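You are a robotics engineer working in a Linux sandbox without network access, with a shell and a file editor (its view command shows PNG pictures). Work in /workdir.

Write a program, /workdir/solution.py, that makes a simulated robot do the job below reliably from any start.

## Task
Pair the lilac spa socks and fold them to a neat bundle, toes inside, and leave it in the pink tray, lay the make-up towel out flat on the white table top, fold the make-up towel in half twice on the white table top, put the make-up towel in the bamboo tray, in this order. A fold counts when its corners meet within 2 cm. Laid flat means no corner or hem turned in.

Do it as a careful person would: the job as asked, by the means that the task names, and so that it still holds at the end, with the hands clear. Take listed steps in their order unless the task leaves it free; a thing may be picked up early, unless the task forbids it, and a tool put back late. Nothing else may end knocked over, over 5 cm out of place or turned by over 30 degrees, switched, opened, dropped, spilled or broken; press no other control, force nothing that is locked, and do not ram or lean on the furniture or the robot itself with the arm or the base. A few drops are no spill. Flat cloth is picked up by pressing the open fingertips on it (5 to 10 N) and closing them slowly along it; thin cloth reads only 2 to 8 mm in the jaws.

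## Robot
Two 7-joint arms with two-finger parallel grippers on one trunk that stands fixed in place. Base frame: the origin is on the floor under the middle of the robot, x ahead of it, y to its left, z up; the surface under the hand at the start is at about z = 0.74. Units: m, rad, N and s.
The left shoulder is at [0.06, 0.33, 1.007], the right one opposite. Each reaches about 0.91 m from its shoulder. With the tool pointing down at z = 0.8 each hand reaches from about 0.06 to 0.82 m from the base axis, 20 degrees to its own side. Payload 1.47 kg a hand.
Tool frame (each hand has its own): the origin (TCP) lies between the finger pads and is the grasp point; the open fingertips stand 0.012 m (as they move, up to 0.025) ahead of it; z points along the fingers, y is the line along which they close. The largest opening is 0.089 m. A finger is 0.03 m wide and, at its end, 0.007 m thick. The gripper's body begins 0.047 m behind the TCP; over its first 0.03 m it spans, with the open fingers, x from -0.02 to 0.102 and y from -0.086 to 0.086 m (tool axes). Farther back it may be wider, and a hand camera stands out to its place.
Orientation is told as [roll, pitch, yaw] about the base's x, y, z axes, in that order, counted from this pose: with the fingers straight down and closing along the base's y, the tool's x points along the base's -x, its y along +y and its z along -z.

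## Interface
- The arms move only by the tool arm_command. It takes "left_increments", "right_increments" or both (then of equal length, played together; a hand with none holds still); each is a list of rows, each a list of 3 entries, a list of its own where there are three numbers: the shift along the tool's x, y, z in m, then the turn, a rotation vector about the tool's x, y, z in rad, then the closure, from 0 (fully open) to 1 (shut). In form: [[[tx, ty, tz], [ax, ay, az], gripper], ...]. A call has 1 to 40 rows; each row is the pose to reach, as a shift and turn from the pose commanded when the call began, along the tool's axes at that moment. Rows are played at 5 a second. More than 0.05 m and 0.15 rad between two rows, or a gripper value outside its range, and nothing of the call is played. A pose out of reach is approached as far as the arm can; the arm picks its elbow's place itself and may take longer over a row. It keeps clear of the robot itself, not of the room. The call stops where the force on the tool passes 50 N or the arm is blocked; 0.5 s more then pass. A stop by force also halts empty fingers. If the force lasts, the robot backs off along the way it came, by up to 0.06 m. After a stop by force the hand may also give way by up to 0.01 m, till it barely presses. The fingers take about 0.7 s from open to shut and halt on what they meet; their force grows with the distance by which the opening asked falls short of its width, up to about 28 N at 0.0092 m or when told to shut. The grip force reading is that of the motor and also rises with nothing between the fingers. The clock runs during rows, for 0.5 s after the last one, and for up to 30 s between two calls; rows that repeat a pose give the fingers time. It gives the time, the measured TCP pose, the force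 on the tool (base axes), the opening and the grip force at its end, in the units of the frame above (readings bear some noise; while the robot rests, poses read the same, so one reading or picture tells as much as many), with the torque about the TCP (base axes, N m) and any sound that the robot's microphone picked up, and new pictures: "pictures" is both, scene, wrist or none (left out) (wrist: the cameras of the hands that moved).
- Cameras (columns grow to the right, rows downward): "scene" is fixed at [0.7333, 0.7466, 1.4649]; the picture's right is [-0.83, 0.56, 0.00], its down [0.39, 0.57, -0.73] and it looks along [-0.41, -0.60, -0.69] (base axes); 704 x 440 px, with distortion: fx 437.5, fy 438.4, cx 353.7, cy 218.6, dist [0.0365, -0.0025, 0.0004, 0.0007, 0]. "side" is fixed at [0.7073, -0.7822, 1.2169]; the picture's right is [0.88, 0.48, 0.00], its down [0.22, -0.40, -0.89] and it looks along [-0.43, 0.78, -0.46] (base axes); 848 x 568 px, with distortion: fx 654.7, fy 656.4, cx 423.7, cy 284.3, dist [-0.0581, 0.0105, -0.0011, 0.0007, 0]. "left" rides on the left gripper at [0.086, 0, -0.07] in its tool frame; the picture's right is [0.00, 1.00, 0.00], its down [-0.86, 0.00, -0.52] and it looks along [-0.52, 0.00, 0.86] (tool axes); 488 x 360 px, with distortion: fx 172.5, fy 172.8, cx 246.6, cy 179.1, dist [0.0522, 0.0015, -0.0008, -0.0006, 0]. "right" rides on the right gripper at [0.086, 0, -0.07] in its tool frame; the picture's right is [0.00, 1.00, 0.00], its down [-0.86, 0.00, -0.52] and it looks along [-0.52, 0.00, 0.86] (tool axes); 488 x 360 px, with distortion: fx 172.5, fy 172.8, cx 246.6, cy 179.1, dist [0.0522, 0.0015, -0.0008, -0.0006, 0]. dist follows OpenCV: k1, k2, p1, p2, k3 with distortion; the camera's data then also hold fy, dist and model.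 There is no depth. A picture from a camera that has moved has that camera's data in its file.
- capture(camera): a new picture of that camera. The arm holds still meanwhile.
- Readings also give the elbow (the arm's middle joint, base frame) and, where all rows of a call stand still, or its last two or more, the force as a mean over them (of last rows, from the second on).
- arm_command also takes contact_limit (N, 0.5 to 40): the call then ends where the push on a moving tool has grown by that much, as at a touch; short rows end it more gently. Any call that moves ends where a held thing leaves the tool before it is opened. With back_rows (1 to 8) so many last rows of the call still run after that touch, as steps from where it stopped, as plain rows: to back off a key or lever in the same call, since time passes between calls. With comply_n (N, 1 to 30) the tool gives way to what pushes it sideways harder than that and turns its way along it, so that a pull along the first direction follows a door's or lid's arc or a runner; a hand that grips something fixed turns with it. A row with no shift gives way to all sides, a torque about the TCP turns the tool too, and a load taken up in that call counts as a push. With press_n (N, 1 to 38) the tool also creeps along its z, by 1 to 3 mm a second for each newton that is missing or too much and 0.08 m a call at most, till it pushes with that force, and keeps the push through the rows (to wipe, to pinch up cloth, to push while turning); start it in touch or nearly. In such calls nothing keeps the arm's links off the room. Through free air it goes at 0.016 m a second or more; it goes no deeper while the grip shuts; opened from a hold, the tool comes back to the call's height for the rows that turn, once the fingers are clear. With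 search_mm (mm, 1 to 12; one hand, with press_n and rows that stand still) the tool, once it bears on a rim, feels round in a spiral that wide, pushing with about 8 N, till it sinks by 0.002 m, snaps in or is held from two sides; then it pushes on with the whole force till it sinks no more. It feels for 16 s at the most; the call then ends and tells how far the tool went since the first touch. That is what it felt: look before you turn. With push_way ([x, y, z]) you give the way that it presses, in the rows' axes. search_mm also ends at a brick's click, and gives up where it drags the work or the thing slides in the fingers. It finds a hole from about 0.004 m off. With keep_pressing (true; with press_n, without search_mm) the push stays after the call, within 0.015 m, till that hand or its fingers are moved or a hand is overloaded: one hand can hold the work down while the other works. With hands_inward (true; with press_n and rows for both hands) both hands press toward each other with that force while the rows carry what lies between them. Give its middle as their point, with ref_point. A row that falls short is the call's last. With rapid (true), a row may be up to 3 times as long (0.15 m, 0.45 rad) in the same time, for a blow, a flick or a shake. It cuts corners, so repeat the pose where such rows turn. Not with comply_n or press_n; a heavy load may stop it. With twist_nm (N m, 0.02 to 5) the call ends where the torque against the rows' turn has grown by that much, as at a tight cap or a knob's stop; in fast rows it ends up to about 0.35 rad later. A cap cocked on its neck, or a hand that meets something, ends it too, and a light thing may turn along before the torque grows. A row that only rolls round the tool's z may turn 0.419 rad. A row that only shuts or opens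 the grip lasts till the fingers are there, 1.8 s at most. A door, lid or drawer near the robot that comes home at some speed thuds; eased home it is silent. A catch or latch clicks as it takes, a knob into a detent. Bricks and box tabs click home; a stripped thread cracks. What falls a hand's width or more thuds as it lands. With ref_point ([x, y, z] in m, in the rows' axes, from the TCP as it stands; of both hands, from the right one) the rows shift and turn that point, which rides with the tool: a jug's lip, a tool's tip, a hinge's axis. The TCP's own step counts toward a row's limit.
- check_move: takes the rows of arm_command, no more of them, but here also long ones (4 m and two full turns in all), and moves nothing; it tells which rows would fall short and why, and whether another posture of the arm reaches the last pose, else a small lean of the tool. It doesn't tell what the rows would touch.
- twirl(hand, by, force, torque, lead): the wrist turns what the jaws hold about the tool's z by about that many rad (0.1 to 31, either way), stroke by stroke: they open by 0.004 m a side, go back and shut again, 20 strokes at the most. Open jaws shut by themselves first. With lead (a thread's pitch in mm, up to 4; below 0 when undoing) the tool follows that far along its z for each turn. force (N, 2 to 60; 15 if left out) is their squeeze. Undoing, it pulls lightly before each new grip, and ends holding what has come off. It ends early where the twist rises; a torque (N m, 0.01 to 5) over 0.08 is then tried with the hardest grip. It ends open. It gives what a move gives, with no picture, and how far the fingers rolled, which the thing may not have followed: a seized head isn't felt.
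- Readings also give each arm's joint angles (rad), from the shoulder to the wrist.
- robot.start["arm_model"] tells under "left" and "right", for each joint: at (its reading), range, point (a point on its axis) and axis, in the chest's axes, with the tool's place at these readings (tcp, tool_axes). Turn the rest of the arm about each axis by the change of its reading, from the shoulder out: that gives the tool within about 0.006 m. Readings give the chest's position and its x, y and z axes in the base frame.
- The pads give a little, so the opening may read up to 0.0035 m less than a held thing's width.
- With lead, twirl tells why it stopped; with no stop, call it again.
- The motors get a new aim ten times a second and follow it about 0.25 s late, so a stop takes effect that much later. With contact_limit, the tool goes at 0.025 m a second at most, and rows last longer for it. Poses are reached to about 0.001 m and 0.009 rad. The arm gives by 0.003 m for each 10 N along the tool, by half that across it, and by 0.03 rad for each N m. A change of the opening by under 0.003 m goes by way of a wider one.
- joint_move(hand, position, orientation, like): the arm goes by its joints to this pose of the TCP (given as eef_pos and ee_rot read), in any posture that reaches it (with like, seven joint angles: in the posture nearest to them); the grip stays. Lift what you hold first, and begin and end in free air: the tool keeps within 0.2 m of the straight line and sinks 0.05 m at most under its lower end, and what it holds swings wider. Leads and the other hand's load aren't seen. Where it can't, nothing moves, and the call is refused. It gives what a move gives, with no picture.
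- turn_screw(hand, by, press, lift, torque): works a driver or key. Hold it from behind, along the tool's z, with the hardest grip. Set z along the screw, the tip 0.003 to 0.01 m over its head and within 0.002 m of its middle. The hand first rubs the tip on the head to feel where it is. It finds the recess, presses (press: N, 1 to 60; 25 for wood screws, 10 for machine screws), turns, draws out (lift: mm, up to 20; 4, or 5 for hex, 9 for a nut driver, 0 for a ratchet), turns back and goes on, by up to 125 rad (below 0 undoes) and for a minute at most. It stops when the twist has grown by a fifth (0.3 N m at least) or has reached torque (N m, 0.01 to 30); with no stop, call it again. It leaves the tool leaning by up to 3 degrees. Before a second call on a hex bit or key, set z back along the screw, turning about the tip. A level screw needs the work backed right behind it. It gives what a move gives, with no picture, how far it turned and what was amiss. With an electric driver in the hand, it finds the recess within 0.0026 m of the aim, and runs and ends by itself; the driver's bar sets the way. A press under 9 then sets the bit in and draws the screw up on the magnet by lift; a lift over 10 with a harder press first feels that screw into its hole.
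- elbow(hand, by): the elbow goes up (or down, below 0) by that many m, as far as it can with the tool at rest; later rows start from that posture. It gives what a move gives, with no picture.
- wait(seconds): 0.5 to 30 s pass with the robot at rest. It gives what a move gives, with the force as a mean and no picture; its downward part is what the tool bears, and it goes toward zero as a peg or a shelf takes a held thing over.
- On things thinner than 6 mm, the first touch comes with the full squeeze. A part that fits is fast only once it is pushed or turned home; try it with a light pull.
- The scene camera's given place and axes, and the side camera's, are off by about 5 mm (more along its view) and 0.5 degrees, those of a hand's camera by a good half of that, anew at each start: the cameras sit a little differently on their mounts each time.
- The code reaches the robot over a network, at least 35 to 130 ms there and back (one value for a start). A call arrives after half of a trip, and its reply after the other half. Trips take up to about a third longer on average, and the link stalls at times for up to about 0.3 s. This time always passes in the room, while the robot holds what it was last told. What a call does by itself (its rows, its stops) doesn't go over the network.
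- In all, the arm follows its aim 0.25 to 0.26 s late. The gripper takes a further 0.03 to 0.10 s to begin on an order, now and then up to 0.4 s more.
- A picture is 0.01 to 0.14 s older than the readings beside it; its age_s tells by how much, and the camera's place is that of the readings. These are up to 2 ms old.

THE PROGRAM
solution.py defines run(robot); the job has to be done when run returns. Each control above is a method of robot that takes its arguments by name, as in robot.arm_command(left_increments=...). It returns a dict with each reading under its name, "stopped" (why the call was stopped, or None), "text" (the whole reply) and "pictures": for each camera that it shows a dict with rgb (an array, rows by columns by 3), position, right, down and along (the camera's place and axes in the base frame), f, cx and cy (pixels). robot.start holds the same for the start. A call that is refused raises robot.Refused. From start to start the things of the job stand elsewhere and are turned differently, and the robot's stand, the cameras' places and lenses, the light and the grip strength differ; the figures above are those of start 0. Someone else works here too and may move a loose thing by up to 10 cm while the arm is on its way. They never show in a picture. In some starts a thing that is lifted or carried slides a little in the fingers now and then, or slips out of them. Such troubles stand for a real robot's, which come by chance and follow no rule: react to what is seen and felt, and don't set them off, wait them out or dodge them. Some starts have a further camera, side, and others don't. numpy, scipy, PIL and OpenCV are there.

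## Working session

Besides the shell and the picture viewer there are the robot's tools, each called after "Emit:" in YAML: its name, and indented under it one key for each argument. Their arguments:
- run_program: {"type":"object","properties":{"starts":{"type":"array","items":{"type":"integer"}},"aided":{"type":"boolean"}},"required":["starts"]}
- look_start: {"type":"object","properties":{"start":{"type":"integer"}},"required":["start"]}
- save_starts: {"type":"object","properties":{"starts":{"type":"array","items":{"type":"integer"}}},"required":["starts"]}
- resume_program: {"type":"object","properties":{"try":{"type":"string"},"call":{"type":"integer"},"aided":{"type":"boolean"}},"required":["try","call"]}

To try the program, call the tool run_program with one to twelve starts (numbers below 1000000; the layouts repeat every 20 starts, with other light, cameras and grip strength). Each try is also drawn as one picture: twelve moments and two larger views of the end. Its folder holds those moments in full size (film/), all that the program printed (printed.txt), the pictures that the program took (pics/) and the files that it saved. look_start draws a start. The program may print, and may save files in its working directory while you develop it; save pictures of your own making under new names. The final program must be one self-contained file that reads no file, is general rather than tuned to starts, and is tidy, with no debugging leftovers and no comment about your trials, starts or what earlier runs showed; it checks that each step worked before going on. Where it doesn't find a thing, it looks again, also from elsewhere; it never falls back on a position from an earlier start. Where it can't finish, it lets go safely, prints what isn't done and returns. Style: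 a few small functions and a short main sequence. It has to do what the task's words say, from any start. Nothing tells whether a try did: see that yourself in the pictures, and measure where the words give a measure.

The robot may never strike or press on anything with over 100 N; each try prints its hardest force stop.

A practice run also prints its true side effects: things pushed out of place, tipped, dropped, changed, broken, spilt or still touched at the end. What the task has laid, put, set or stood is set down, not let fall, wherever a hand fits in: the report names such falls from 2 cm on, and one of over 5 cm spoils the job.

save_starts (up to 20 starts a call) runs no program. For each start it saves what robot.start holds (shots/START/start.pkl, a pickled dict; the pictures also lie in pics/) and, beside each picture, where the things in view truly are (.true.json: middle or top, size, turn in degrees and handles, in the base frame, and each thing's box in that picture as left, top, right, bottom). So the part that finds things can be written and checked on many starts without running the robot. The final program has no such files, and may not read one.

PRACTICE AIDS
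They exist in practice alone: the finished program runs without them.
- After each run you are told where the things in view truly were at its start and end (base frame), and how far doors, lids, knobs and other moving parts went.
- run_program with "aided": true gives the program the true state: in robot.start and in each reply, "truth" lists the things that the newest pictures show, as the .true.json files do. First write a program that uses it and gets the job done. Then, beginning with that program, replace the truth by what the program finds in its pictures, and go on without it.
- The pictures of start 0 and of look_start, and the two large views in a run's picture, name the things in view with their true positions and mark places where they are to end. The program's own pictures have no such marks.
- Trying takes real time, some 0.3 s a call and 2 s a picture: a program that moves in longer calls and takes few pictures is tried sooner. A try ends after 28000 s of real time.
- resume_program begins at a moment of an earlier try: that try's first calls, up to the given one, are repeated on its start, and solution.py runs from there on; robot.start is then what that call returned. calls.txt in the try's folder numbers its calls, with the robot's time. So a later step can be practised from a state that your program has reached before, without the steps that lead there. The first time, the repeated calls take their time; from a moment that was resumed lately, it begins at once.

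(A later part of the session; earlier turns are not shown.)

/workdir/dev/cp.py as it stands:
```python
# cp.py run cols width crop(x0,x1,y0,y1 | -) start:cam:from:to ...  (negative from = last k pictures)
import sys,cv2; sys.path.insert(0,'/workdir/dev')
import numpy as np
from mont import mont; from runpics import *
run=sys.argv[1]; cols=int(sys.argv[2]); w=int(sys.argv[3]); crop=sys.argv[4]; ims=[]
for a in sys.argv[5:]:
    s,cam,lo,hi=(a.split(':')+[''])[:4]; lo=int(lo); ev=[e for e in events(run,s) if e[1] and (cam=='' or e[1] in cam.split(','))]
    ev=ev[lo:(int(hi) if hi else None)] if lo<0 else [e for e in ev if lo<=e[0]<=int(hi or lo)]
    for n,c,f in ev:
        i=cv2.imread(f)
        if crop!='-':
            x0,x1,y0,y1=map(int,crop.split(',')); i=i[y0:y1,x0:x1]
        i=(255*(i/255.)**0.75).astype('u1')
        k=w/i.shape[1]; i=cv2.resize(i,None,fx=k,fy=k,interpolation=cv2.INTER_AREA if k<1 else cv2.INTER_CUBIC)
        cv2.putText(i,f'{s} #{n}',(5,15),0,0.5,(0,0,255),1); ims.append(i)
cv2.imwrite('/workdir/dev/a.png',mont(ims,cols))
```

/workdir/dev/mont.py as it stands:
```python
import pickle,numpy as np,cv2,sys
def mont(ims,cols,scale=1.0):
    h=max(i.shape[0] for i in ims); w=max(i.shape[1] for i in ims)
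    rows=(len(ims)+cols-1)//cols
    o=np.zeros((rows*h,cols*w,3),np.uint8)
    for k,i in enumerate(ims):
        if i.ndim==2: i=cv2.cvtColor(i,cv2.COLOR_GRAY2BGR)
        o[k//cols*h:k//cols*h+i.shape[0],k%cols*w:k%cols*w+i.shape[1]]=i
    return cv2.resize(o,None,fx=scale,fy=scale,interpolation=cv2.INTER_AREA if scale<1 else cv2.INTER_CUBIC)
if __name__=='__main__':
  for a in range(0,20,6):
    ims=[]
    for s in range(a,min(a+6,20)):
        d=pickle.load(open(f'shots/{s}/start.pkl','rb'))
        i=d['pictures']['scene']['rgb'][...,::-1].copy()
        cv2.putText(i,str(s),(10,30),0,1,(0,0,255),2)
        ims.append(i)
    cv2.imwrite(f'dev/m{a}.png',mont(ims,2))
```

```bash
cd /workdir; sed -n '/LOOK 201/,/LOOK 224/p' runs/012_start119/log.txt | cut -c1-360; python dev/cp.py 012 4 480 - 119::201:224
```

```text
LOOK 201 1 0.0642 0.293 0.227 0.97 [(98, 3), (93, 4), (88, 1), (82, 5)]
  #202 [336.1|6] arm 15  L p=[0.3669, -0.0226, 0.8766] r=[0.023, -0.001, -1.511] q=[0.6, 0.1, 0.2, 2.2, -0.1, 0.8, 2.5] F=[0.5, 0.2, -0.1] w=0.0464 g=0.1 R p=[0.3743, -0.2014, 0.8745] r=[-0.026, 0.0, 1.613] q=[-0.0, -0.4, 0.4, 2.7, 0.2, 0.8, 1.8] F=[-0.1, -0.2, 0.6] w=0.0456 g=0.1
  #203 capture left pic 77 ('lila', [0.447, 0.333, 0.76], [[0.37, 0.292, 0.749], [0.452, 0.26, 0.752], [0.519, 0.352, 0.754], [0.456, 0.417, 0.753]], 0.781, None) ('lila', [0.449, 0.331, 0.759], [[0.376, 0.294, 0.755], [0.461, 0.256, 0.761], [0.517, 0.341, 0.754], [0.463, 0.409, 0.76]], 0.773, None) ('make', [0.502, -0.105, 0.746], [[0.353, -0.001, 0.761], [
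UNMOVED left 0.0014
  #204 capture right pic 78 ('lila', [0.447, 0.333, 0.76], [[0.37, 0.292, 0.749], [0.452, 0.26, 0.752], [0.519, 0.352, 0.754], [0.456, 0.417, 0.753]], 0.781, None) ('lila', [0.449, 0.331, 0.759], [[0.376, 0.294, 0.755], [0.461, 0.256, 0.761], [0.517, 0.341, 0.754], [0.463, 0.409, 0.76]], 0.773, None) ('make', [0.502, -0.105, 0.746], [[0.353, -0.001, 0.761], 
UNMOVED right 0.0003
  #205 [338.3|6] arm 5  L p=[0.3643, -0.0214, 0.776] r=[0.033, -0.002, -1.513] q=[0.7, 0.3, 0.2, 2.3, -0.2, 0.5, 2.6] F=[0.6, 0.3, 5.6] w=0.0468 g=0.8 R p=[0.3706, -0.1981, 0.7719] r=[-0.026, 0.0, 1.617] q=[-0.1, -0.0, 0.5, 2.7, -0.0, 0.4, 1.9] F=[0.0, 0.1, 0.7] w=0.046 g=0.6
  #206 [339.7|8] arm 4 {'press_n': 6} L p=[0.3652, -0.0221, 0.776] r=[0.037, -0.003, -1.513] q=[0.7, 0.3, 0.2, 2.3, -0.2, 0.5, 2.6] F=[-0.1, 0.4, 5.6] w=0.0468 g=1.0 R p=[0.3712, -0.1978, 0.7687] r=[-0.031, 0.0, 1.613] q=[-0.1, 0.0, 0.5, 2.7, -0.0, 0.4, 2.0] F=[-0.9, -1.6, 5.1] w=0.046 g=0.5
THICK 0.0141 0.004 [-0.  0.]
THICK 0.0068 0.004 [-0.  0.]
  #207 [342.1|17] arm 9 {'press_n': 6} L p=[0.3841, -0.0225, 0.7762] r=[0.187, -0.011, -1.519] q=[0.8, 0.3, 0.1, 2.3, -0.4, 0.4, 2.8] F=[-0.2, -1.3, 8.2] w=0.0038 g=23.6 R p=[0.3898, -0.1964, 0.7701] r=[-0.168, 0.004, 1.623] q=[-0.1, 0.0, 0.5, 2.8, -0.3, 0.2, 2.2] F=[-1.9, 1.1, 4.8] w=0.014 g=19.5
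  #208 [343.1|8] arm 2  L p=[0.3827, -0.0208, 0.7828] r=[0.178, -0.004, -1.518] q=[0.8, 0.3, 0.1, 2.3, -0.4, 0.5, 2.8] F=[0.3, -0.6, 0.8] w=0.0032 g=23.7 R p=[0.3897, -0.1979, 0.7799] r=[-0.164, 0.004, 1.621] q=[-0.1, -0.0, 0.5, 2.8, -0.2, 0.2, 2.1] F=[-0.5, 1.3, 0.3] w=0.0136 g=18.8
  #209 capture left pic 79 ('lila', [0.447, 0.333, 0.76], [[0.37, 0.292, 0.749], [0.452, 0.26, 0.752], [0.519, 0.352, 0.754], [0.456, 0.417, 0.753]], 0.781, None) ('lila', [0.449, 0.331, 0.759], [[0.376, 0.294, 0.755], [0.461, 0.256, 0.761], [0.517, 0.341, 0.754], [0.463, 0.409, 0.76]], 0.773, None) ('make', [0.506, -0.104, 0.748], [[0.385, 0.003, 0.764], [0
  #210 capture right pic 80 ('lila', [0.447, 0.333, 0.76], [[0.37, 0.292, 0.749], [0.452, 0.26, 0.752], [0.519, 0.352, 0.754], [0.456, 0.417, 0.753]], 0.781, None) ('lila', [0.449, 0.331, 0.759], [[0.376, 0.294, 0.755], [0.461, 0.256, 0.761], [0.517, 0.341, 0.754], [0.463, 0.409, 0.76]], 0.773, None) ('make', [0.506, -0.104, 0.748], [[0.385, 0.003, 0.764], [
  #211 capture side pic 81 ('lila', [0.447, 0.333, 0.76], [[0.37, 0.292, 0.749], [0.452, 0.26, 0.752], [0.519, 0.352, 0.754], [0.456, 0.417, 0.753]], 0.781, None) ('lila', [0.449, 0.331, 0.759], [[0.376, 0.294, 0.755], [0.461, 0.256, 0.761], [0.517, 0.341, 0.754], [0.463, 0.409, 0.76]], 0.773, None) ('make', [0.506, -0.104, 0.748], [[0.385, 0.003, 0.764], [0
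  #212 [346.3|24] arm 12  L p=[0.5732, -0.0117, 0.8369] r=[-0.295, 0.002, -1.511] q=[0.4, 0.9, 0.1, 1.1, 0.1, 1.4, 2.2] F=[0.7, -1.7, 0.6] w=0.0032 g=23.9 R p=[0.5818, -0.1905, 0.8362] r=[0.296, 0.005, 1.609] q=[-0.0, 0.6, 0.4, 1.5, -0.1, 1.3, 1.9] F=[0.7, 1.3, 1.1] w=0.0136 g=18.8
  #213 capture left pic 82 ('lila', [0.447, 0.333, 0.76], [[0.37, 0.292, 0.749], [0.452, 0.26, 0.752], [0.519, 0.352, 0.754], [0.456, 0.417, 0.753]], 0.781, None) ('lila', [0.449, 0.331, 0.759], [[0.376, 0.294, 0.755], [0.461, 0.256, 0.761], [0.517, 0.341, 0.754], [0.463, 0.409, 0.76]], 0.773, None) ('make', [0.555, -0.102, 0.761], [[0.477, 0.002, 0.759], [0
  #214 capture right pic 83 ('lila', [0.447, 0.333, 0.76], [[0.37, 0.292, 0.749], [0.452, 0.26, 0.752], [0.519, 0.352, 0.754], [0.456, 0.417, 0.753]], 0.781, None) ('lila', [0.449, 0.331, 0.759], [[0.376, 0.294, 0.755], [0.461, 0.256, 0.761], [0.517, 0.341, 0.754], [0.463, 0.409, 0.76]], 0.773, None) ('make', [0.555, -0.102, 0.761], [[0.476, 0.002, 0.759], [
  #215 capture side pic 84 ('lila', [0.447, 0.333, 0.76], [[0.37, 0.292, 0.749], [0.452, 0.26, 0.752], [0.519, 0.352, 0.754], [0.456, 0.417, 0.753]], 0.781, None) ('lila', [0.449, 0.331, 0.759], [[0.376, 0.294, 0.755], [0.461, 0.256, 0.761], [0.517, 0.341, 0.754], [0.463, 0.409, 0.76]], 0.773, None) ('make', [0.555, -0.102, 0.761], [[0.476, 0.002, 0.759], [0
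  #216 [348.0|12] arm 4  L p=[0.6144, -0.0072, 0.7777] r=[-0.342, -0.084, -1.503] q=[0.4, 1.1, 0.1, 0.8, 0.1, 1.4, 2.1] F=[-1.3, -3.3, 7.5] w=0.0035 g=23.8 R p=[0.6267, -0.1895, 0.7773] r=[0.457, -0.002, 1.613] q=[0.1, 1.1, 0.3, 1.0, -0.2, 1.6, 1.8] F=[-1.6, 3.5, 1.2] w=0.0136 g=18.9
  #217 capture left pic 85 ('lila', [0.447, 0.333, 0.76], [[0.37, 0.292, 0.749], [0.452, 0.26, 0.752], [0.519, 0.352, 0.754], [0.456, 0.417, 0.753]], 0.781, None) ('lila', [0.449, 0.331, 0.759], [[0.376, 0.294, 0.755], [0.461, 0.256, 0.761], [0.517, 0.341, 0.754], [0.463, 0.409, 0.76]], 0.773, None) ('make', [0.568, -0.102, 0.752], [[0.493, 0.004, 0.751], [0
  #218 capture right pic 86 ('lila', [0.447, 0.333, 0.76], [[0.37, 0.292, 0.749], [0.452, 0.26, 0.752], [0.519, 0.352, 0.754], [0.456, 0.417, 0.753]], 0.781, None) ('lila', [0.449, 0.331, 0.759], [[0.376, 0.294, 0.755], [0.461, 0.256, 0.761], [0.517, 0.341, 0.754], [0.463, 0.409, 0.76]], 0.773, None) ('make', [0.568, -0.102, 0.752], [[0.493, 0.004, 0.751], [
  #219 capture side pic 87 ('lila', [0.447, 0.333, 0.76], [[0.37, 0.292, 0.749], [0.452, 0.26, 0.752], [0.519, 0.352, 0.754], [0.456, 0.417, 0.753]], 0.781, None) ('lila', [0.449, 0.331, 0.759], [[0.376, 0.294, 0.755], [0.461, 0.256, 0.761], [0.517, 0.341, 0.754], [0.463, 0.409, 0.76]], 0.773, None) ('make', [0.568, -0.102, 0.752], [[0.493, 0.004, 0.751], [0
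  #220 [352.0|26] arm 9  L p=[0.6476, -0.0003, 0.8973] r=[-0.19, -0.169, -1.499] q=[0.4, 0.9, 0.1, 0.9, 0.1, 1.4, 2.1] F=[-1.0, -0.2, -0.4] w=0.0293 g=0.1 R p=[0.6608, -0.1887, 0.8967] r=[0.3, -0.028, 1.606] q=[0.1, 0.9, 0.3, 0.8, -0.1, 1.7, 1.8] F=[0.1, 0.9, -0.2] w=0.0394 g=0.0
  #221 [355.9|7] arm 16  L p=[0.4242, 0.1408, 1.1747] r=[0.005, 0.304, -3.14] q=[0.3, -0.4, 0.2, 1.9, -0.1, 1.3, 0.5] F=[0.9, -0.1, 1.0] w=0.0887 g=0.0 R p=[0.4213, -0.2009, 1.1765] r=[-0.003, 0.304, -3.138] q=[-0.1, -0.5, 0.3, 2.0, 0.1, 1.4, 0.2] F=[0.3, 0.3, 0.2] w=0.0889 g=0.1
  #222 [356.7|2] arm 1  L p=[0.4219, 0.1399, 1.1799] r=[0.004, 0.295, -3.138] q=[0.3, -0.4, 0.2, 1.9, -0.1, 1.4, 0.5] F=[-0.1, 0.2, -1.1] w=0.0887 g=0.0 R p=[0.4231, -0.2002, 1.18] r=[-0.003, 0.304, -3.138] q=[-0.1, -0.5, 0.3, 2.0, 0.1, 1.4, 0.2] F=[-0.9, -0.9, -0.1] w=0.0889 g=0.0
  #223 capture left pic 88 ('lila', [0.447, 0.333, 0.76], [[0.37, 0.292, 0.749], [0.452, 0.26, 0.752], [0.519, 0.352, 0.754], [0.456, 0.417, 0.753]], 0.781, None) ('lila', [0.449, 0.331, 0.759], [[0.376, 0.294, 0.755], [0.461, 0.256, 0.761], [0.517, 0.341, 0.754], [0.463, 0.409, 0.76]], 0.773, None) ('make', [0.597, -0.096, 0.752], [[0.52, 0.01, 0.746], [0.5
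  #224 capture right pic 89 ('lila', [0.447, 0.333, 0.76], [[0.37, 0.292, 0.749], [0.452, 0.26, 0.752], [0.519, 0.352, 0.754], [0.456, 0.417, 0.753]], 0.781, None) ('lila', [0.449, 0.331, 0.759], [[0.376, 0.294, 0.755], [0.461, 0.256, 0.761], [0.517, 0.341, 0.754], [0.463, 0.409, 0.76]], 0.773, None) ('make', [0.597, -0.096, 0.752], [[0.52, 0.01, 0.746], [0.
LOOK 224 2 0.0347 0.229 0.162 0.93 [(92, 5), (86, 6), (82, 2), (97, 2)]
```

View /workdir/dev/a.png

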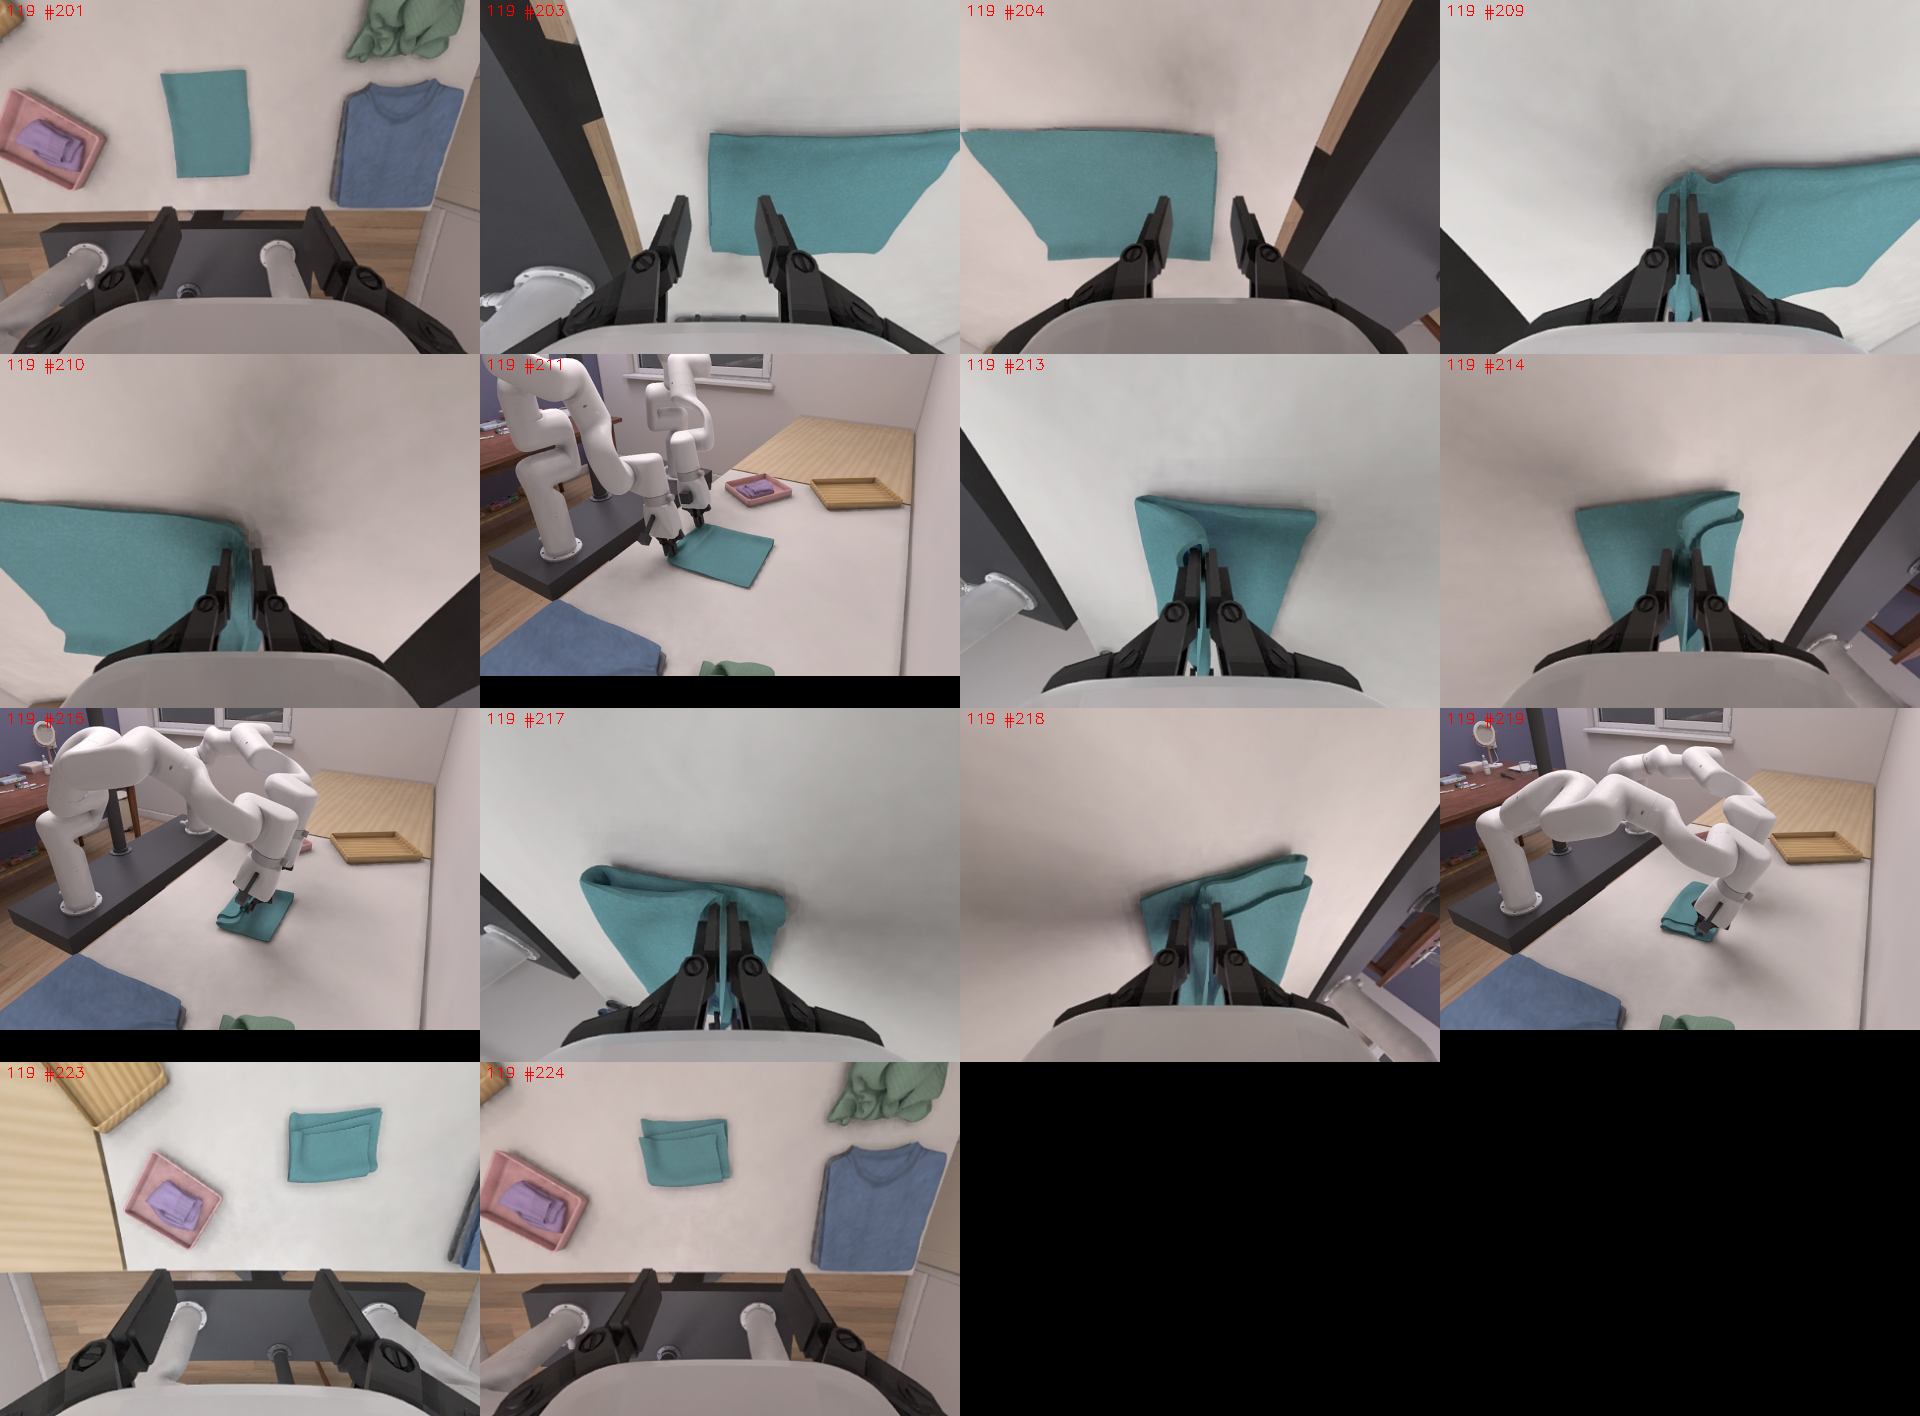

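```bash
cd /workdir; awk '/^def fold_lengthwise/{f=1} /^def towel_job/{f=0} f' runs/011_start83/solution.py; awk '/^def fold\(/{f=1} /^def drape/{f=0} f' runs/011_start83/solution.py;  python dev/cp.py 011 5 400 - 83::243:281 77::211:230
```

```text
def fold_lengthwise(arms, mask, found):
    """The first fold: the near long hem goes onto the far one."""
    axis = Patch(mask).axis
    by_side = sorted(found, key=lambda corner: -corner.point @ axis)
    ends = [sorted((c.point - 0.002 * c.inward for c in side), key=lambda p: p[0]) for side in (by_side[:2], by_side[2:])]
    nips, goals = [], []
    for hand, (near, far) in zip(HANDS, ends):
        inset = -0.02 * SIGN[hand] * axis
        nips.append(Nip(hand, near + inset, unit(far - near)))
        goals.append(far + inset)
    creases = [(nip.point - nip.depth * nip.inward + goal) / 2 for nip, goal in zip(nips, goals)]
    fold(arms, nips, creases, goals, "towel", mask, under=0.002)


def fold_across(arms, mask, strip):
    """The second fold: the right end of the strip goes onto its left end."""
    start, goal = (edge_of(mask, strip.centre, sign * strip.axis, 0.1) for sign in (-1, 1))
    nip = Nip("right", start, strip.axis, 0.04, 0.004, goal=goal)
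    fold(arms, [nip], [(start + goal) / 2], [goal], "towel", mask, under=0.005)


def stow_towel(arms, mask, pack):
    """Lifts the folded towel by the end with its corners and lays it along the bamboo tray."""
    centre, axis = locate_tray(arms, "wood")
    out = unit(centre - SHOULDER["left"])
    trailing = axis * np.sign(axis @ (out if abs(axis @ out) > 0.3 else -pack.axis))
    turn = wrap(heading(trailing) - heading(-pack.axis))
    nip = Nip("left", edge_of(mask, pack.centre, pack.axis, 0.1), -pack.axis, 0.045, 0.008, turn, centre)
    take(arms, [nip], "towel", mask)
    hang = pack.length - nip.depth
    arms.move({"left": [Pose(at(nip.point + 0.04 * nip.inward, 0.1)), Pose(at(pack.centre, hang + 0.07)),
                        Pose(at(centre, hang + 0.07), nip.yaw + turn, (0, 0))]}, 0.15)
    centre, trailing = follow_tray(arms, "wood", (centre, trailing))
    shots(arms, [])
    end = centre - (pack.length / 2 - nip.depth) * trailing
    yaw = nip.yaw + turn + wrap(heading(trailing) - heading(nip.inward) - turn)
    arms.move({"left": [Pose(at(end + (hang - 0.03) * trailing, hang + 0.06), yaw, 0.5 * trailing), Pose(), Pose(),
                        Pose(at(end + (hang - 0.04) * trailing, hang - 0.01))]}, 0.12)
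    shots(arms, ["left"])
    arms.move({"left": [Pose(at(end + 0.03 * trailing, 0.05)), Pose(at(end, TRAY_FLOOR + 0.016), None, 0.3 * trailing)]},
              0.1)
    shots(arms, ["left"])
    let_go(arms, {"left": -0.025 * trailing})


def fold(arms, nips, creases, goals, colour, mask, under):
    """Turns pinched edges over their crease points and lays them at their goals, on cloth that thick."""
    take(arms, nips, colour, mask)
    paths, ways = {}, {}
    for nip, crease, goal in zip(nips, creases, goals):
        reach, onward = gap(nip.point, crease), unit(goal - crease)
        end, yaw = goal - nip.depth * onward, nip.yaw + wrap(heading(onward) - heading(nip.inward))
        ways[nip.hand] = (nip.depth + 0.005) * onward
        paths[nip.hand] = [Pose(at(nip.point + 0.24 * reach * nip.inward, 0.54 * reach)),
                           Pose(at(crease, 0.95 * reach + under / 2), (nip.yaw + yaw) / 2, (0, 0)),
                           Pose(at(end - 0.4 * reach * onward, under + 0.6 * reach), yaw, -0.3 * onward),
                           Pose(at(end - 0.06 * reach * onward, under + 0.2 * reach), yaw, -0.45 * onward),
                           Pose(at(end, under + 0.008))]
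    arms.move({hand: path[:3] for hand, path in paths.items()}, 0.12)
    shots(arms, paths)
    arms.move({hand: path[3:] for hand, path in paths.items()}, 0.1)
    shots(arms, paths)
    let_go(arms, ways)
```

View /workdir/dev/a.png

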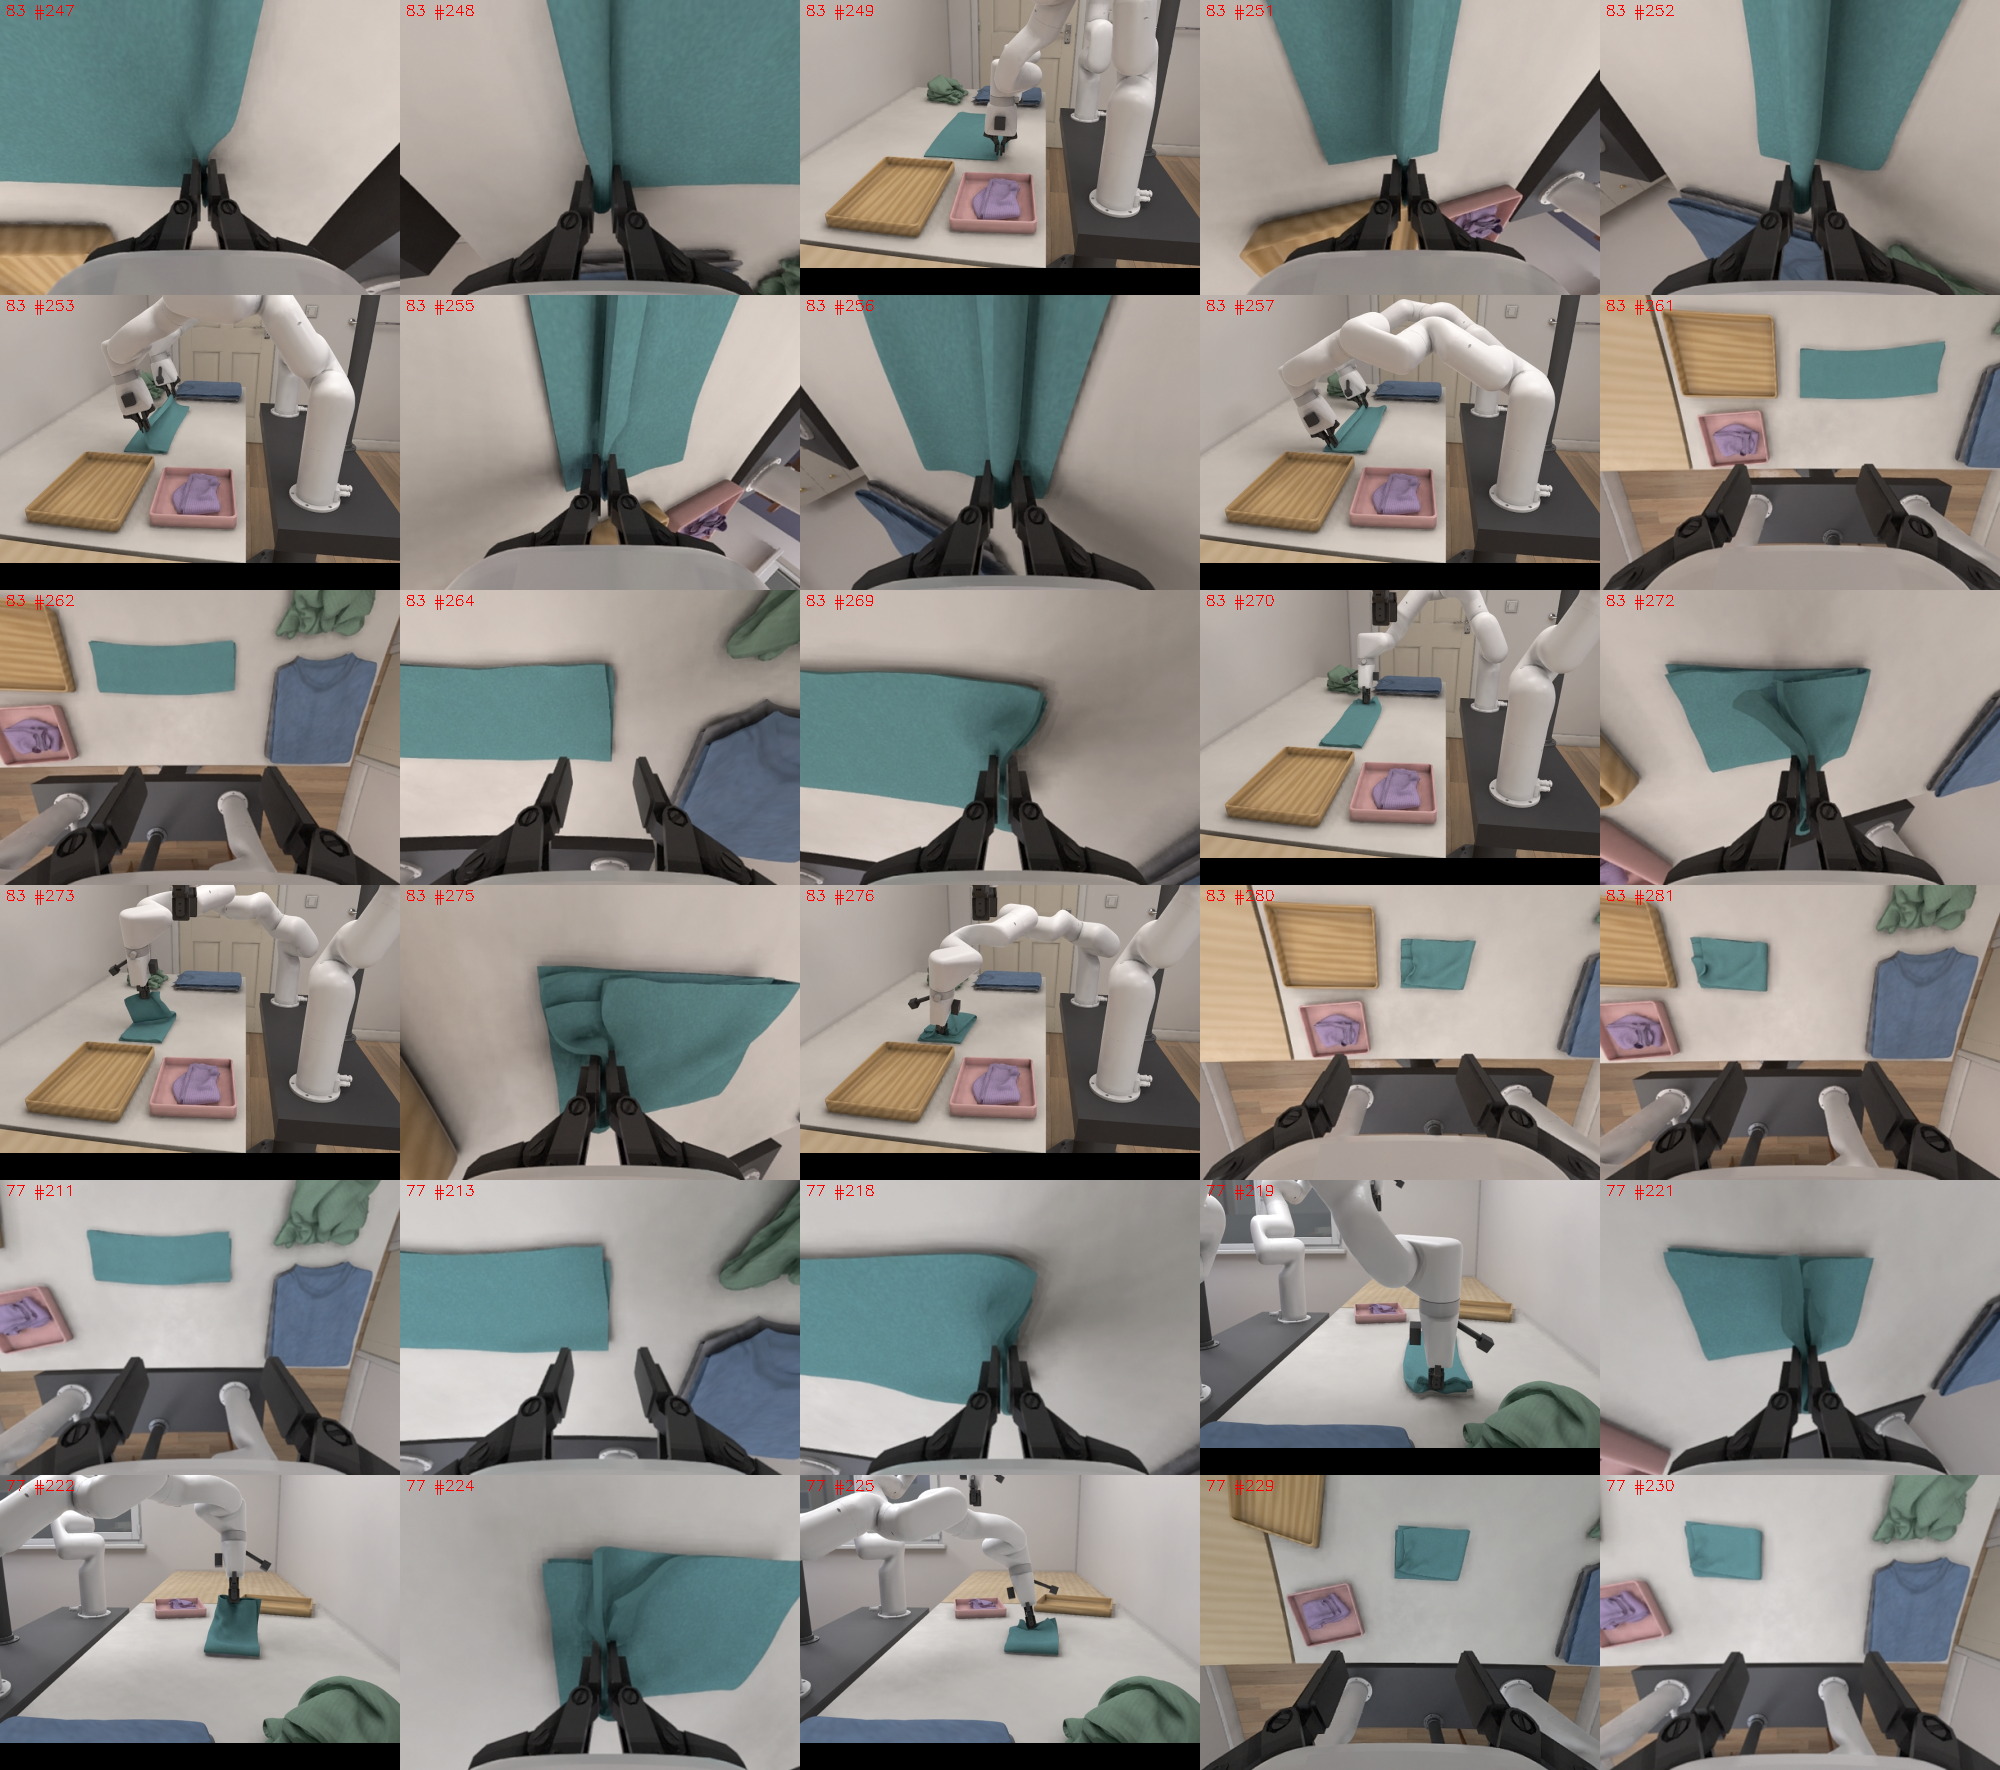

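```bash
cd /workdir; cat > dev/tc.py <<'E'
# tc.py run start from to : towel truth at captures, hand places at moves
import sys,re
run,s,a,b=sys.argv[1],sys.argv[2],int(sys.argv[3]),int(sys.argv[4])
last=None
for l in open(f'/workdir/runs/{run}_start{s}/log.txt'):
    m=re.match(r'  #(\d+) ',l)
    if not m or not a<=int(m[1])<=b: continue
    if 'capture' in l:
        t=re.search(r"\('make', (.*?), None\)",l)
        if t and t[1]!=last: print(m[1],t[1]); last=t[1]
    else: print(m[1],re.findall(r'([LR]) p=(\[.*?\]).*?F=(\[.*?\]) w=([\d.]+)',l))
E
python dev/tc.py 012 119 201 224; echo; python dev/tc.py 011 83 240 281
```

```text
201 [0.502, -0.105, 0.746], [[0.353, -0.001, 0.761], [0.362, -0.224, 0.744], [0.656, -0.211, 0.746], [0.64, 0.013, 0.743]], 0.763
202 [('L', '[0.3669, -0.0226, 0.8766]', '[0.5, 0.2, -0.1]', '0.0464'), ('R', '[0.3743, -0.2014, 0.8745]', '[-0.1, -0.2, 0.6]', '0.0456')]
205 [('L', '[0.3643, -0.0214, 0.776]', '[0.6, 0.3, 5.6]', '0.0468'), ('R', '[0.3706, -0.1981, 0.7719]', '[0.0, 0.1, 0.7]', '0.046')]
206 [('L', '[0.3652, -0.0221, 0.776]', '[-0.1, 0.4, 5.6]', '0.0468'), ('R', '[0.3712, -0.1978, 0.7687]', '[-0.9, -1.6, 5.1]', '0.046')]
207 [('L', '[0.3841, -0.0225, 0.7762]', '[-0.2, -1.3, 8.2]', '0.0038'), ('R', '[0.3898, -0.1964, 0.7701]', '[-1.9, 1.1, 4.8]', '0.014')]
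208 [('L', '[0.3827, -0.0208, 0.7828]', '[0.3, -0.6, 0.8]', '0.0032'), ('R', '[0.3897, -0.1979, 0.7799]', '[-0.5, 1.3, 0.3]', '0.0136')]
209 [0.506, -0.104, 0.748], [[0.385, 0.003, 0.764], [0.391, -0.222, 0.767], [0.654, -0.213, 0.746], [0.641, 0.012, 0.743]], 0.767
212 [('L', '[0.5732, -0.0117, 0.8369]', '[0.7, -1.7, 0.6]', '0.0032'), ('R', '[0.5818, -0.1905, 0.8362]', '[0.7, 1.3, 1.1]', '0.0136')]
213 [0.555, -0.102, 0.761], [[0.477, 0.002, 0.759], [0.499, -0.226, 0.762], [0.654, -0.213, 0.746], [0.641, 0.012, 0.743]], 0.825
214 [0.555, -0.102, 0.761], [[0.476, 0.002, 0.759], [0.498, -0.226, 0.761], [0.654, -0.213, 0.746], [0.641, 0.012, 0.743]], 0.824
215 [0.555, -0.102, 0.761], [[0.476, 0.002, 0.759], [0.499, -0.226, 0.762], [0.654, -0.213, 0.746], [0.641, 0.012, 0.743]], 0.824
216 [('L', '[0.6144, -0.0072, 0.7777]', '[-1.3, -3.3, 7.5]', '0.0035'), ('R', '[0.6267, -0.1895, 0.7773]', '[-1.6, 3.5, 1.2]', '0.0136')]
217 [0.568, -0.102, 0.752], [[0.493, 0.004, 0.751], [0.512, -0.226, 0.747], [0.657, -0.212, 0.747], [0.645, 0.01, 0.758]], 0.775
218 [0.568, -0.102, 0.752], [[0.493, 0.004, 0.751], [0.512, -0.226, 0.747], [0.657, -0.212, 0.746], [0.645, 0.01, 0.758]], 0.775
220 [('L', '[0.6476, -0.0003, 0.8973]', '[-1.0, -0.2, -0.4]', '0.0293'), ('R', '[0.6608, -0.1887, 0.8967]', '[0.1, 0.9, -0.2]', '0.0394')]
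221 [('L', '[0.4242, 0.1408, 1.1747]', '[0.9, -0.1, 1.0]', '0.0887'), ('R', '[0.4213, -0.2009, 1.1765]', '[0.3, 0.3, 0.2]', '0.0889')]
222 [('L', '[0.4219, 0.1399, 1.1799]', '[-0.1, 0.2, -1.1]', '0.0887'), ('R', '[0.4231, -0.2002, 1.18]', '[-0.9, -0.9, -0.1]', '0.0889')]
223 [0.597, -0.096, 0.752], [[0.52, 0.01, 0.746], [0.54, -0.22, 0.748], [0.687, -0.21, 0.745], [0.68, 0.013, 0.758]], 0.787

240 [('L', '[0.3657, 0.1081, 0.875]', '[-0.6, -0.5, -0.6]', '0.0454'), ('R', '[0.3764, -0.29, 0.872]', '[-0.7, 0.2, -0.5]', '0.0458')]
241 [0.495, -0.084, 0.743], [[0.345, 0.13, 0.743], [0.365, -0.306, 0.759], [0.633, -0.31, 0.743], [0.637, 0.147, 0.743]], 0.759
243 [('L', '[0.364, 0.1104, 0.7678]', '[0.0, -0.2, 2.0]', '0.0454'), ('R', '[0.3757, -0.2899, 0.7724]', '[-1.0, 0.7, -0.9]', '0.0458')]
244 [('L', '[0.3653, 0.1098, 0.7661]', '[0.9, 1.7, 4.3]', '0.0458'), ('R', '[0.3771, -0.2898, 0.7659]', '[-1.4, -0.9, 3.9]', '0.046')]
245 [('L', '[0.3866, 0.1105, 0.7679]', '[-1.9, -0.2, 6.0]', '0.0052'), ('R', '[0.3975, -0.2893, 0.7679]', '[-2.3, 0.9, 6.2]', '0.0129')]
246 [('L', '[0.3861, 0.1114, 0.777]', '[0.4, -0.1, -0.4]', '0.0052'), ('R', '[0.3982, -0.2894, 0.7772]', '[0.0, 0.3, 0.6]', '0.0129')]
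247 [0.498, -0.083, 0.746], [[0.386, 0.134, 0.757], [0.393, -0.306, 0.771], [0.633, -0.31, 0.743], [0.636, 0.147, 0.743]], 0.775
250 [('L', '[0.5696, 0.1193, 0.8321]', '[0.1, -2.3, -0.6]', '0.0047'), ('R', '[0.5701, -0.2905, 0.8251]', '[0.5, 2.5, -0.7]', '0.0129')]
251 [0.56, -0.082, 0.761], [[0.49, 0.143, 0.749], [0.492, -0.309, 0.755], [0.633, -0.31, 0.743], [0.636, 0.147, 0.743]], 0.829
252 [0.56, -0.082, 0.761], [[0.49, 0.143, 0.748], [0.493, -0.309, 0.755], [0.633, -0.31, 0.743], [0.636, 0.147, 0.743]], 0.829
253 [0.56, -0.082, 0.761], [[0.49, 0.143, 0.748], [0.492, -0.309, 0.755], [0.633, -0.31, 0.743], [0.636, 0.147, 0.743]], 0.829
254 [('L', '[0.6156, 0.1243, 0.7731]', '[-0.2, -3.3, 0.3]', '0.0047'), ('R', '[0.6102, -0.288, 0.7738]', '[-0.2, 4.1, -0.3]', '0.0129')]
255 [0.571, -0.081, 0.748], [[0.495, 0.144, 0.752], [0.506, -0.308, 0.743], [0.634, -0.309, 0.743], [0.639, 0.147, 0.743]], 0.771
258 [('L', '[0.6527, 0.1287, 0.8932]', '[0.7, -0.6, -0.4]', '0.0307'), ('R', '[0.6471, -0.2896, 0.8964]', '[-0.2, 0.2, -0.1]', '0.0388')]
259 [('L', '[0.4225, 0.1405, 1.1793]', '[0.0, -0.7, 0.3]', '0.0884'), ('R', '[0.4244, -0.1996, 1.1791]', '[0.2, 0.1, 0.3]', '0.0885')]
260 [('L', '[0.4228, 0.1393, 1.1792]', '[-0.1, -0.6, 0.3]', '0.0884'), ('R', '[0.423, -0.2006, 1.1783]', '[-0.4, -0.1, -0.6]', '0.0885')]
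261 [0.586, -0.081, 0.746], [[0.511, 0.147, 0.745], [0.521, -0.311, 0.756], [0.662, -0.305, 0.743], [0.659, 0.144, 0.744]], 0.761
263 [('L', '[0.3787, 0.3902, 1.1665]', '[1.2, 0.2, -0.2]', '0.0884'), ('R', '[0.5939, -0.2978, 0.8757]', '[-0.4, 0.4, -0.5]', '0.0515')]
265 [('R', '[0.5906, -0.2994, 0.7733]', '[-0.8, -0.8, 0.1]', '0.0515')]
266 [('R', '[0.5916, -0.299, 0.7676]', '[-2.2, 0.6, 5.4]', '0.0525')]
267 [('R', '[0.5922, -0.2774, 0.7705]', '[-0.6, -2.3, 5.6]', '0.0071')]
268 [('R', '[0.5903, -0.2767, 0.7783]', '[-0.7, -0.2, 0.6]', '0.0065')]
269 [0.586, -0.083, 0.747], [[0.508, 0.141, 0.746], [0.544, -0.298, 0.776], [0.655, -0.294, 0.759], [0.656, 0.142, 0.744]], 0.78
271 [('R', '[0.5889, 0.0377, 0.8828]', '[-0.3, 0.7, 0.1]', '0.0046')]
272 [0.584, 0.012, 0.771], [[0.508, 0.141, 0.746], [0.507, -0.086, 0.743], [0.652, -0.094, 0.76], [0.656, 0.142, 0.744]], 0.887
274 [('R', '[0.5808, 0.1126, 0.7825]', '[0.5, -1.6, 6.1]', '0.0046')]
275 [0.583, 0.031, 0.753], [[0.501, -0.072, 0.747], [0.646, -0.083, 0.751], [0.659, 0.144, 0.743], [0.511, 0.146, 0.745]], 0.782
277 [('R', '[0.5751, 0.1537, 0.8962]', '[-0.6, 0.3, -0.9]', '0.0303')]
278 [('L', '[0.4225, 0.1413, 1.1793]', '[-0.2, 0.1, -0.7]', '0.0884'), ('R', '[0.424, -0.2022, 1.1763]', '[-0.3, -0.5, -0.2]', '0.0887')]
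279 [('L', '[0.423, 0.1405, 1.179]', '[-0.2, 0.8, -0.6]', '0.0884'), ('R', '[0.4224, -0.1995, 1.1791]', '[0.2, 0.4, 0.3]', '0.0887')]
280 [0.582, 0.032, 0.753], [[0.501, -0.072, 0.746], [0.646, -0.084, 0.75], [0.659, 0.144, 0.743], [0.512, 0.147, 0.746]], 0.783
```

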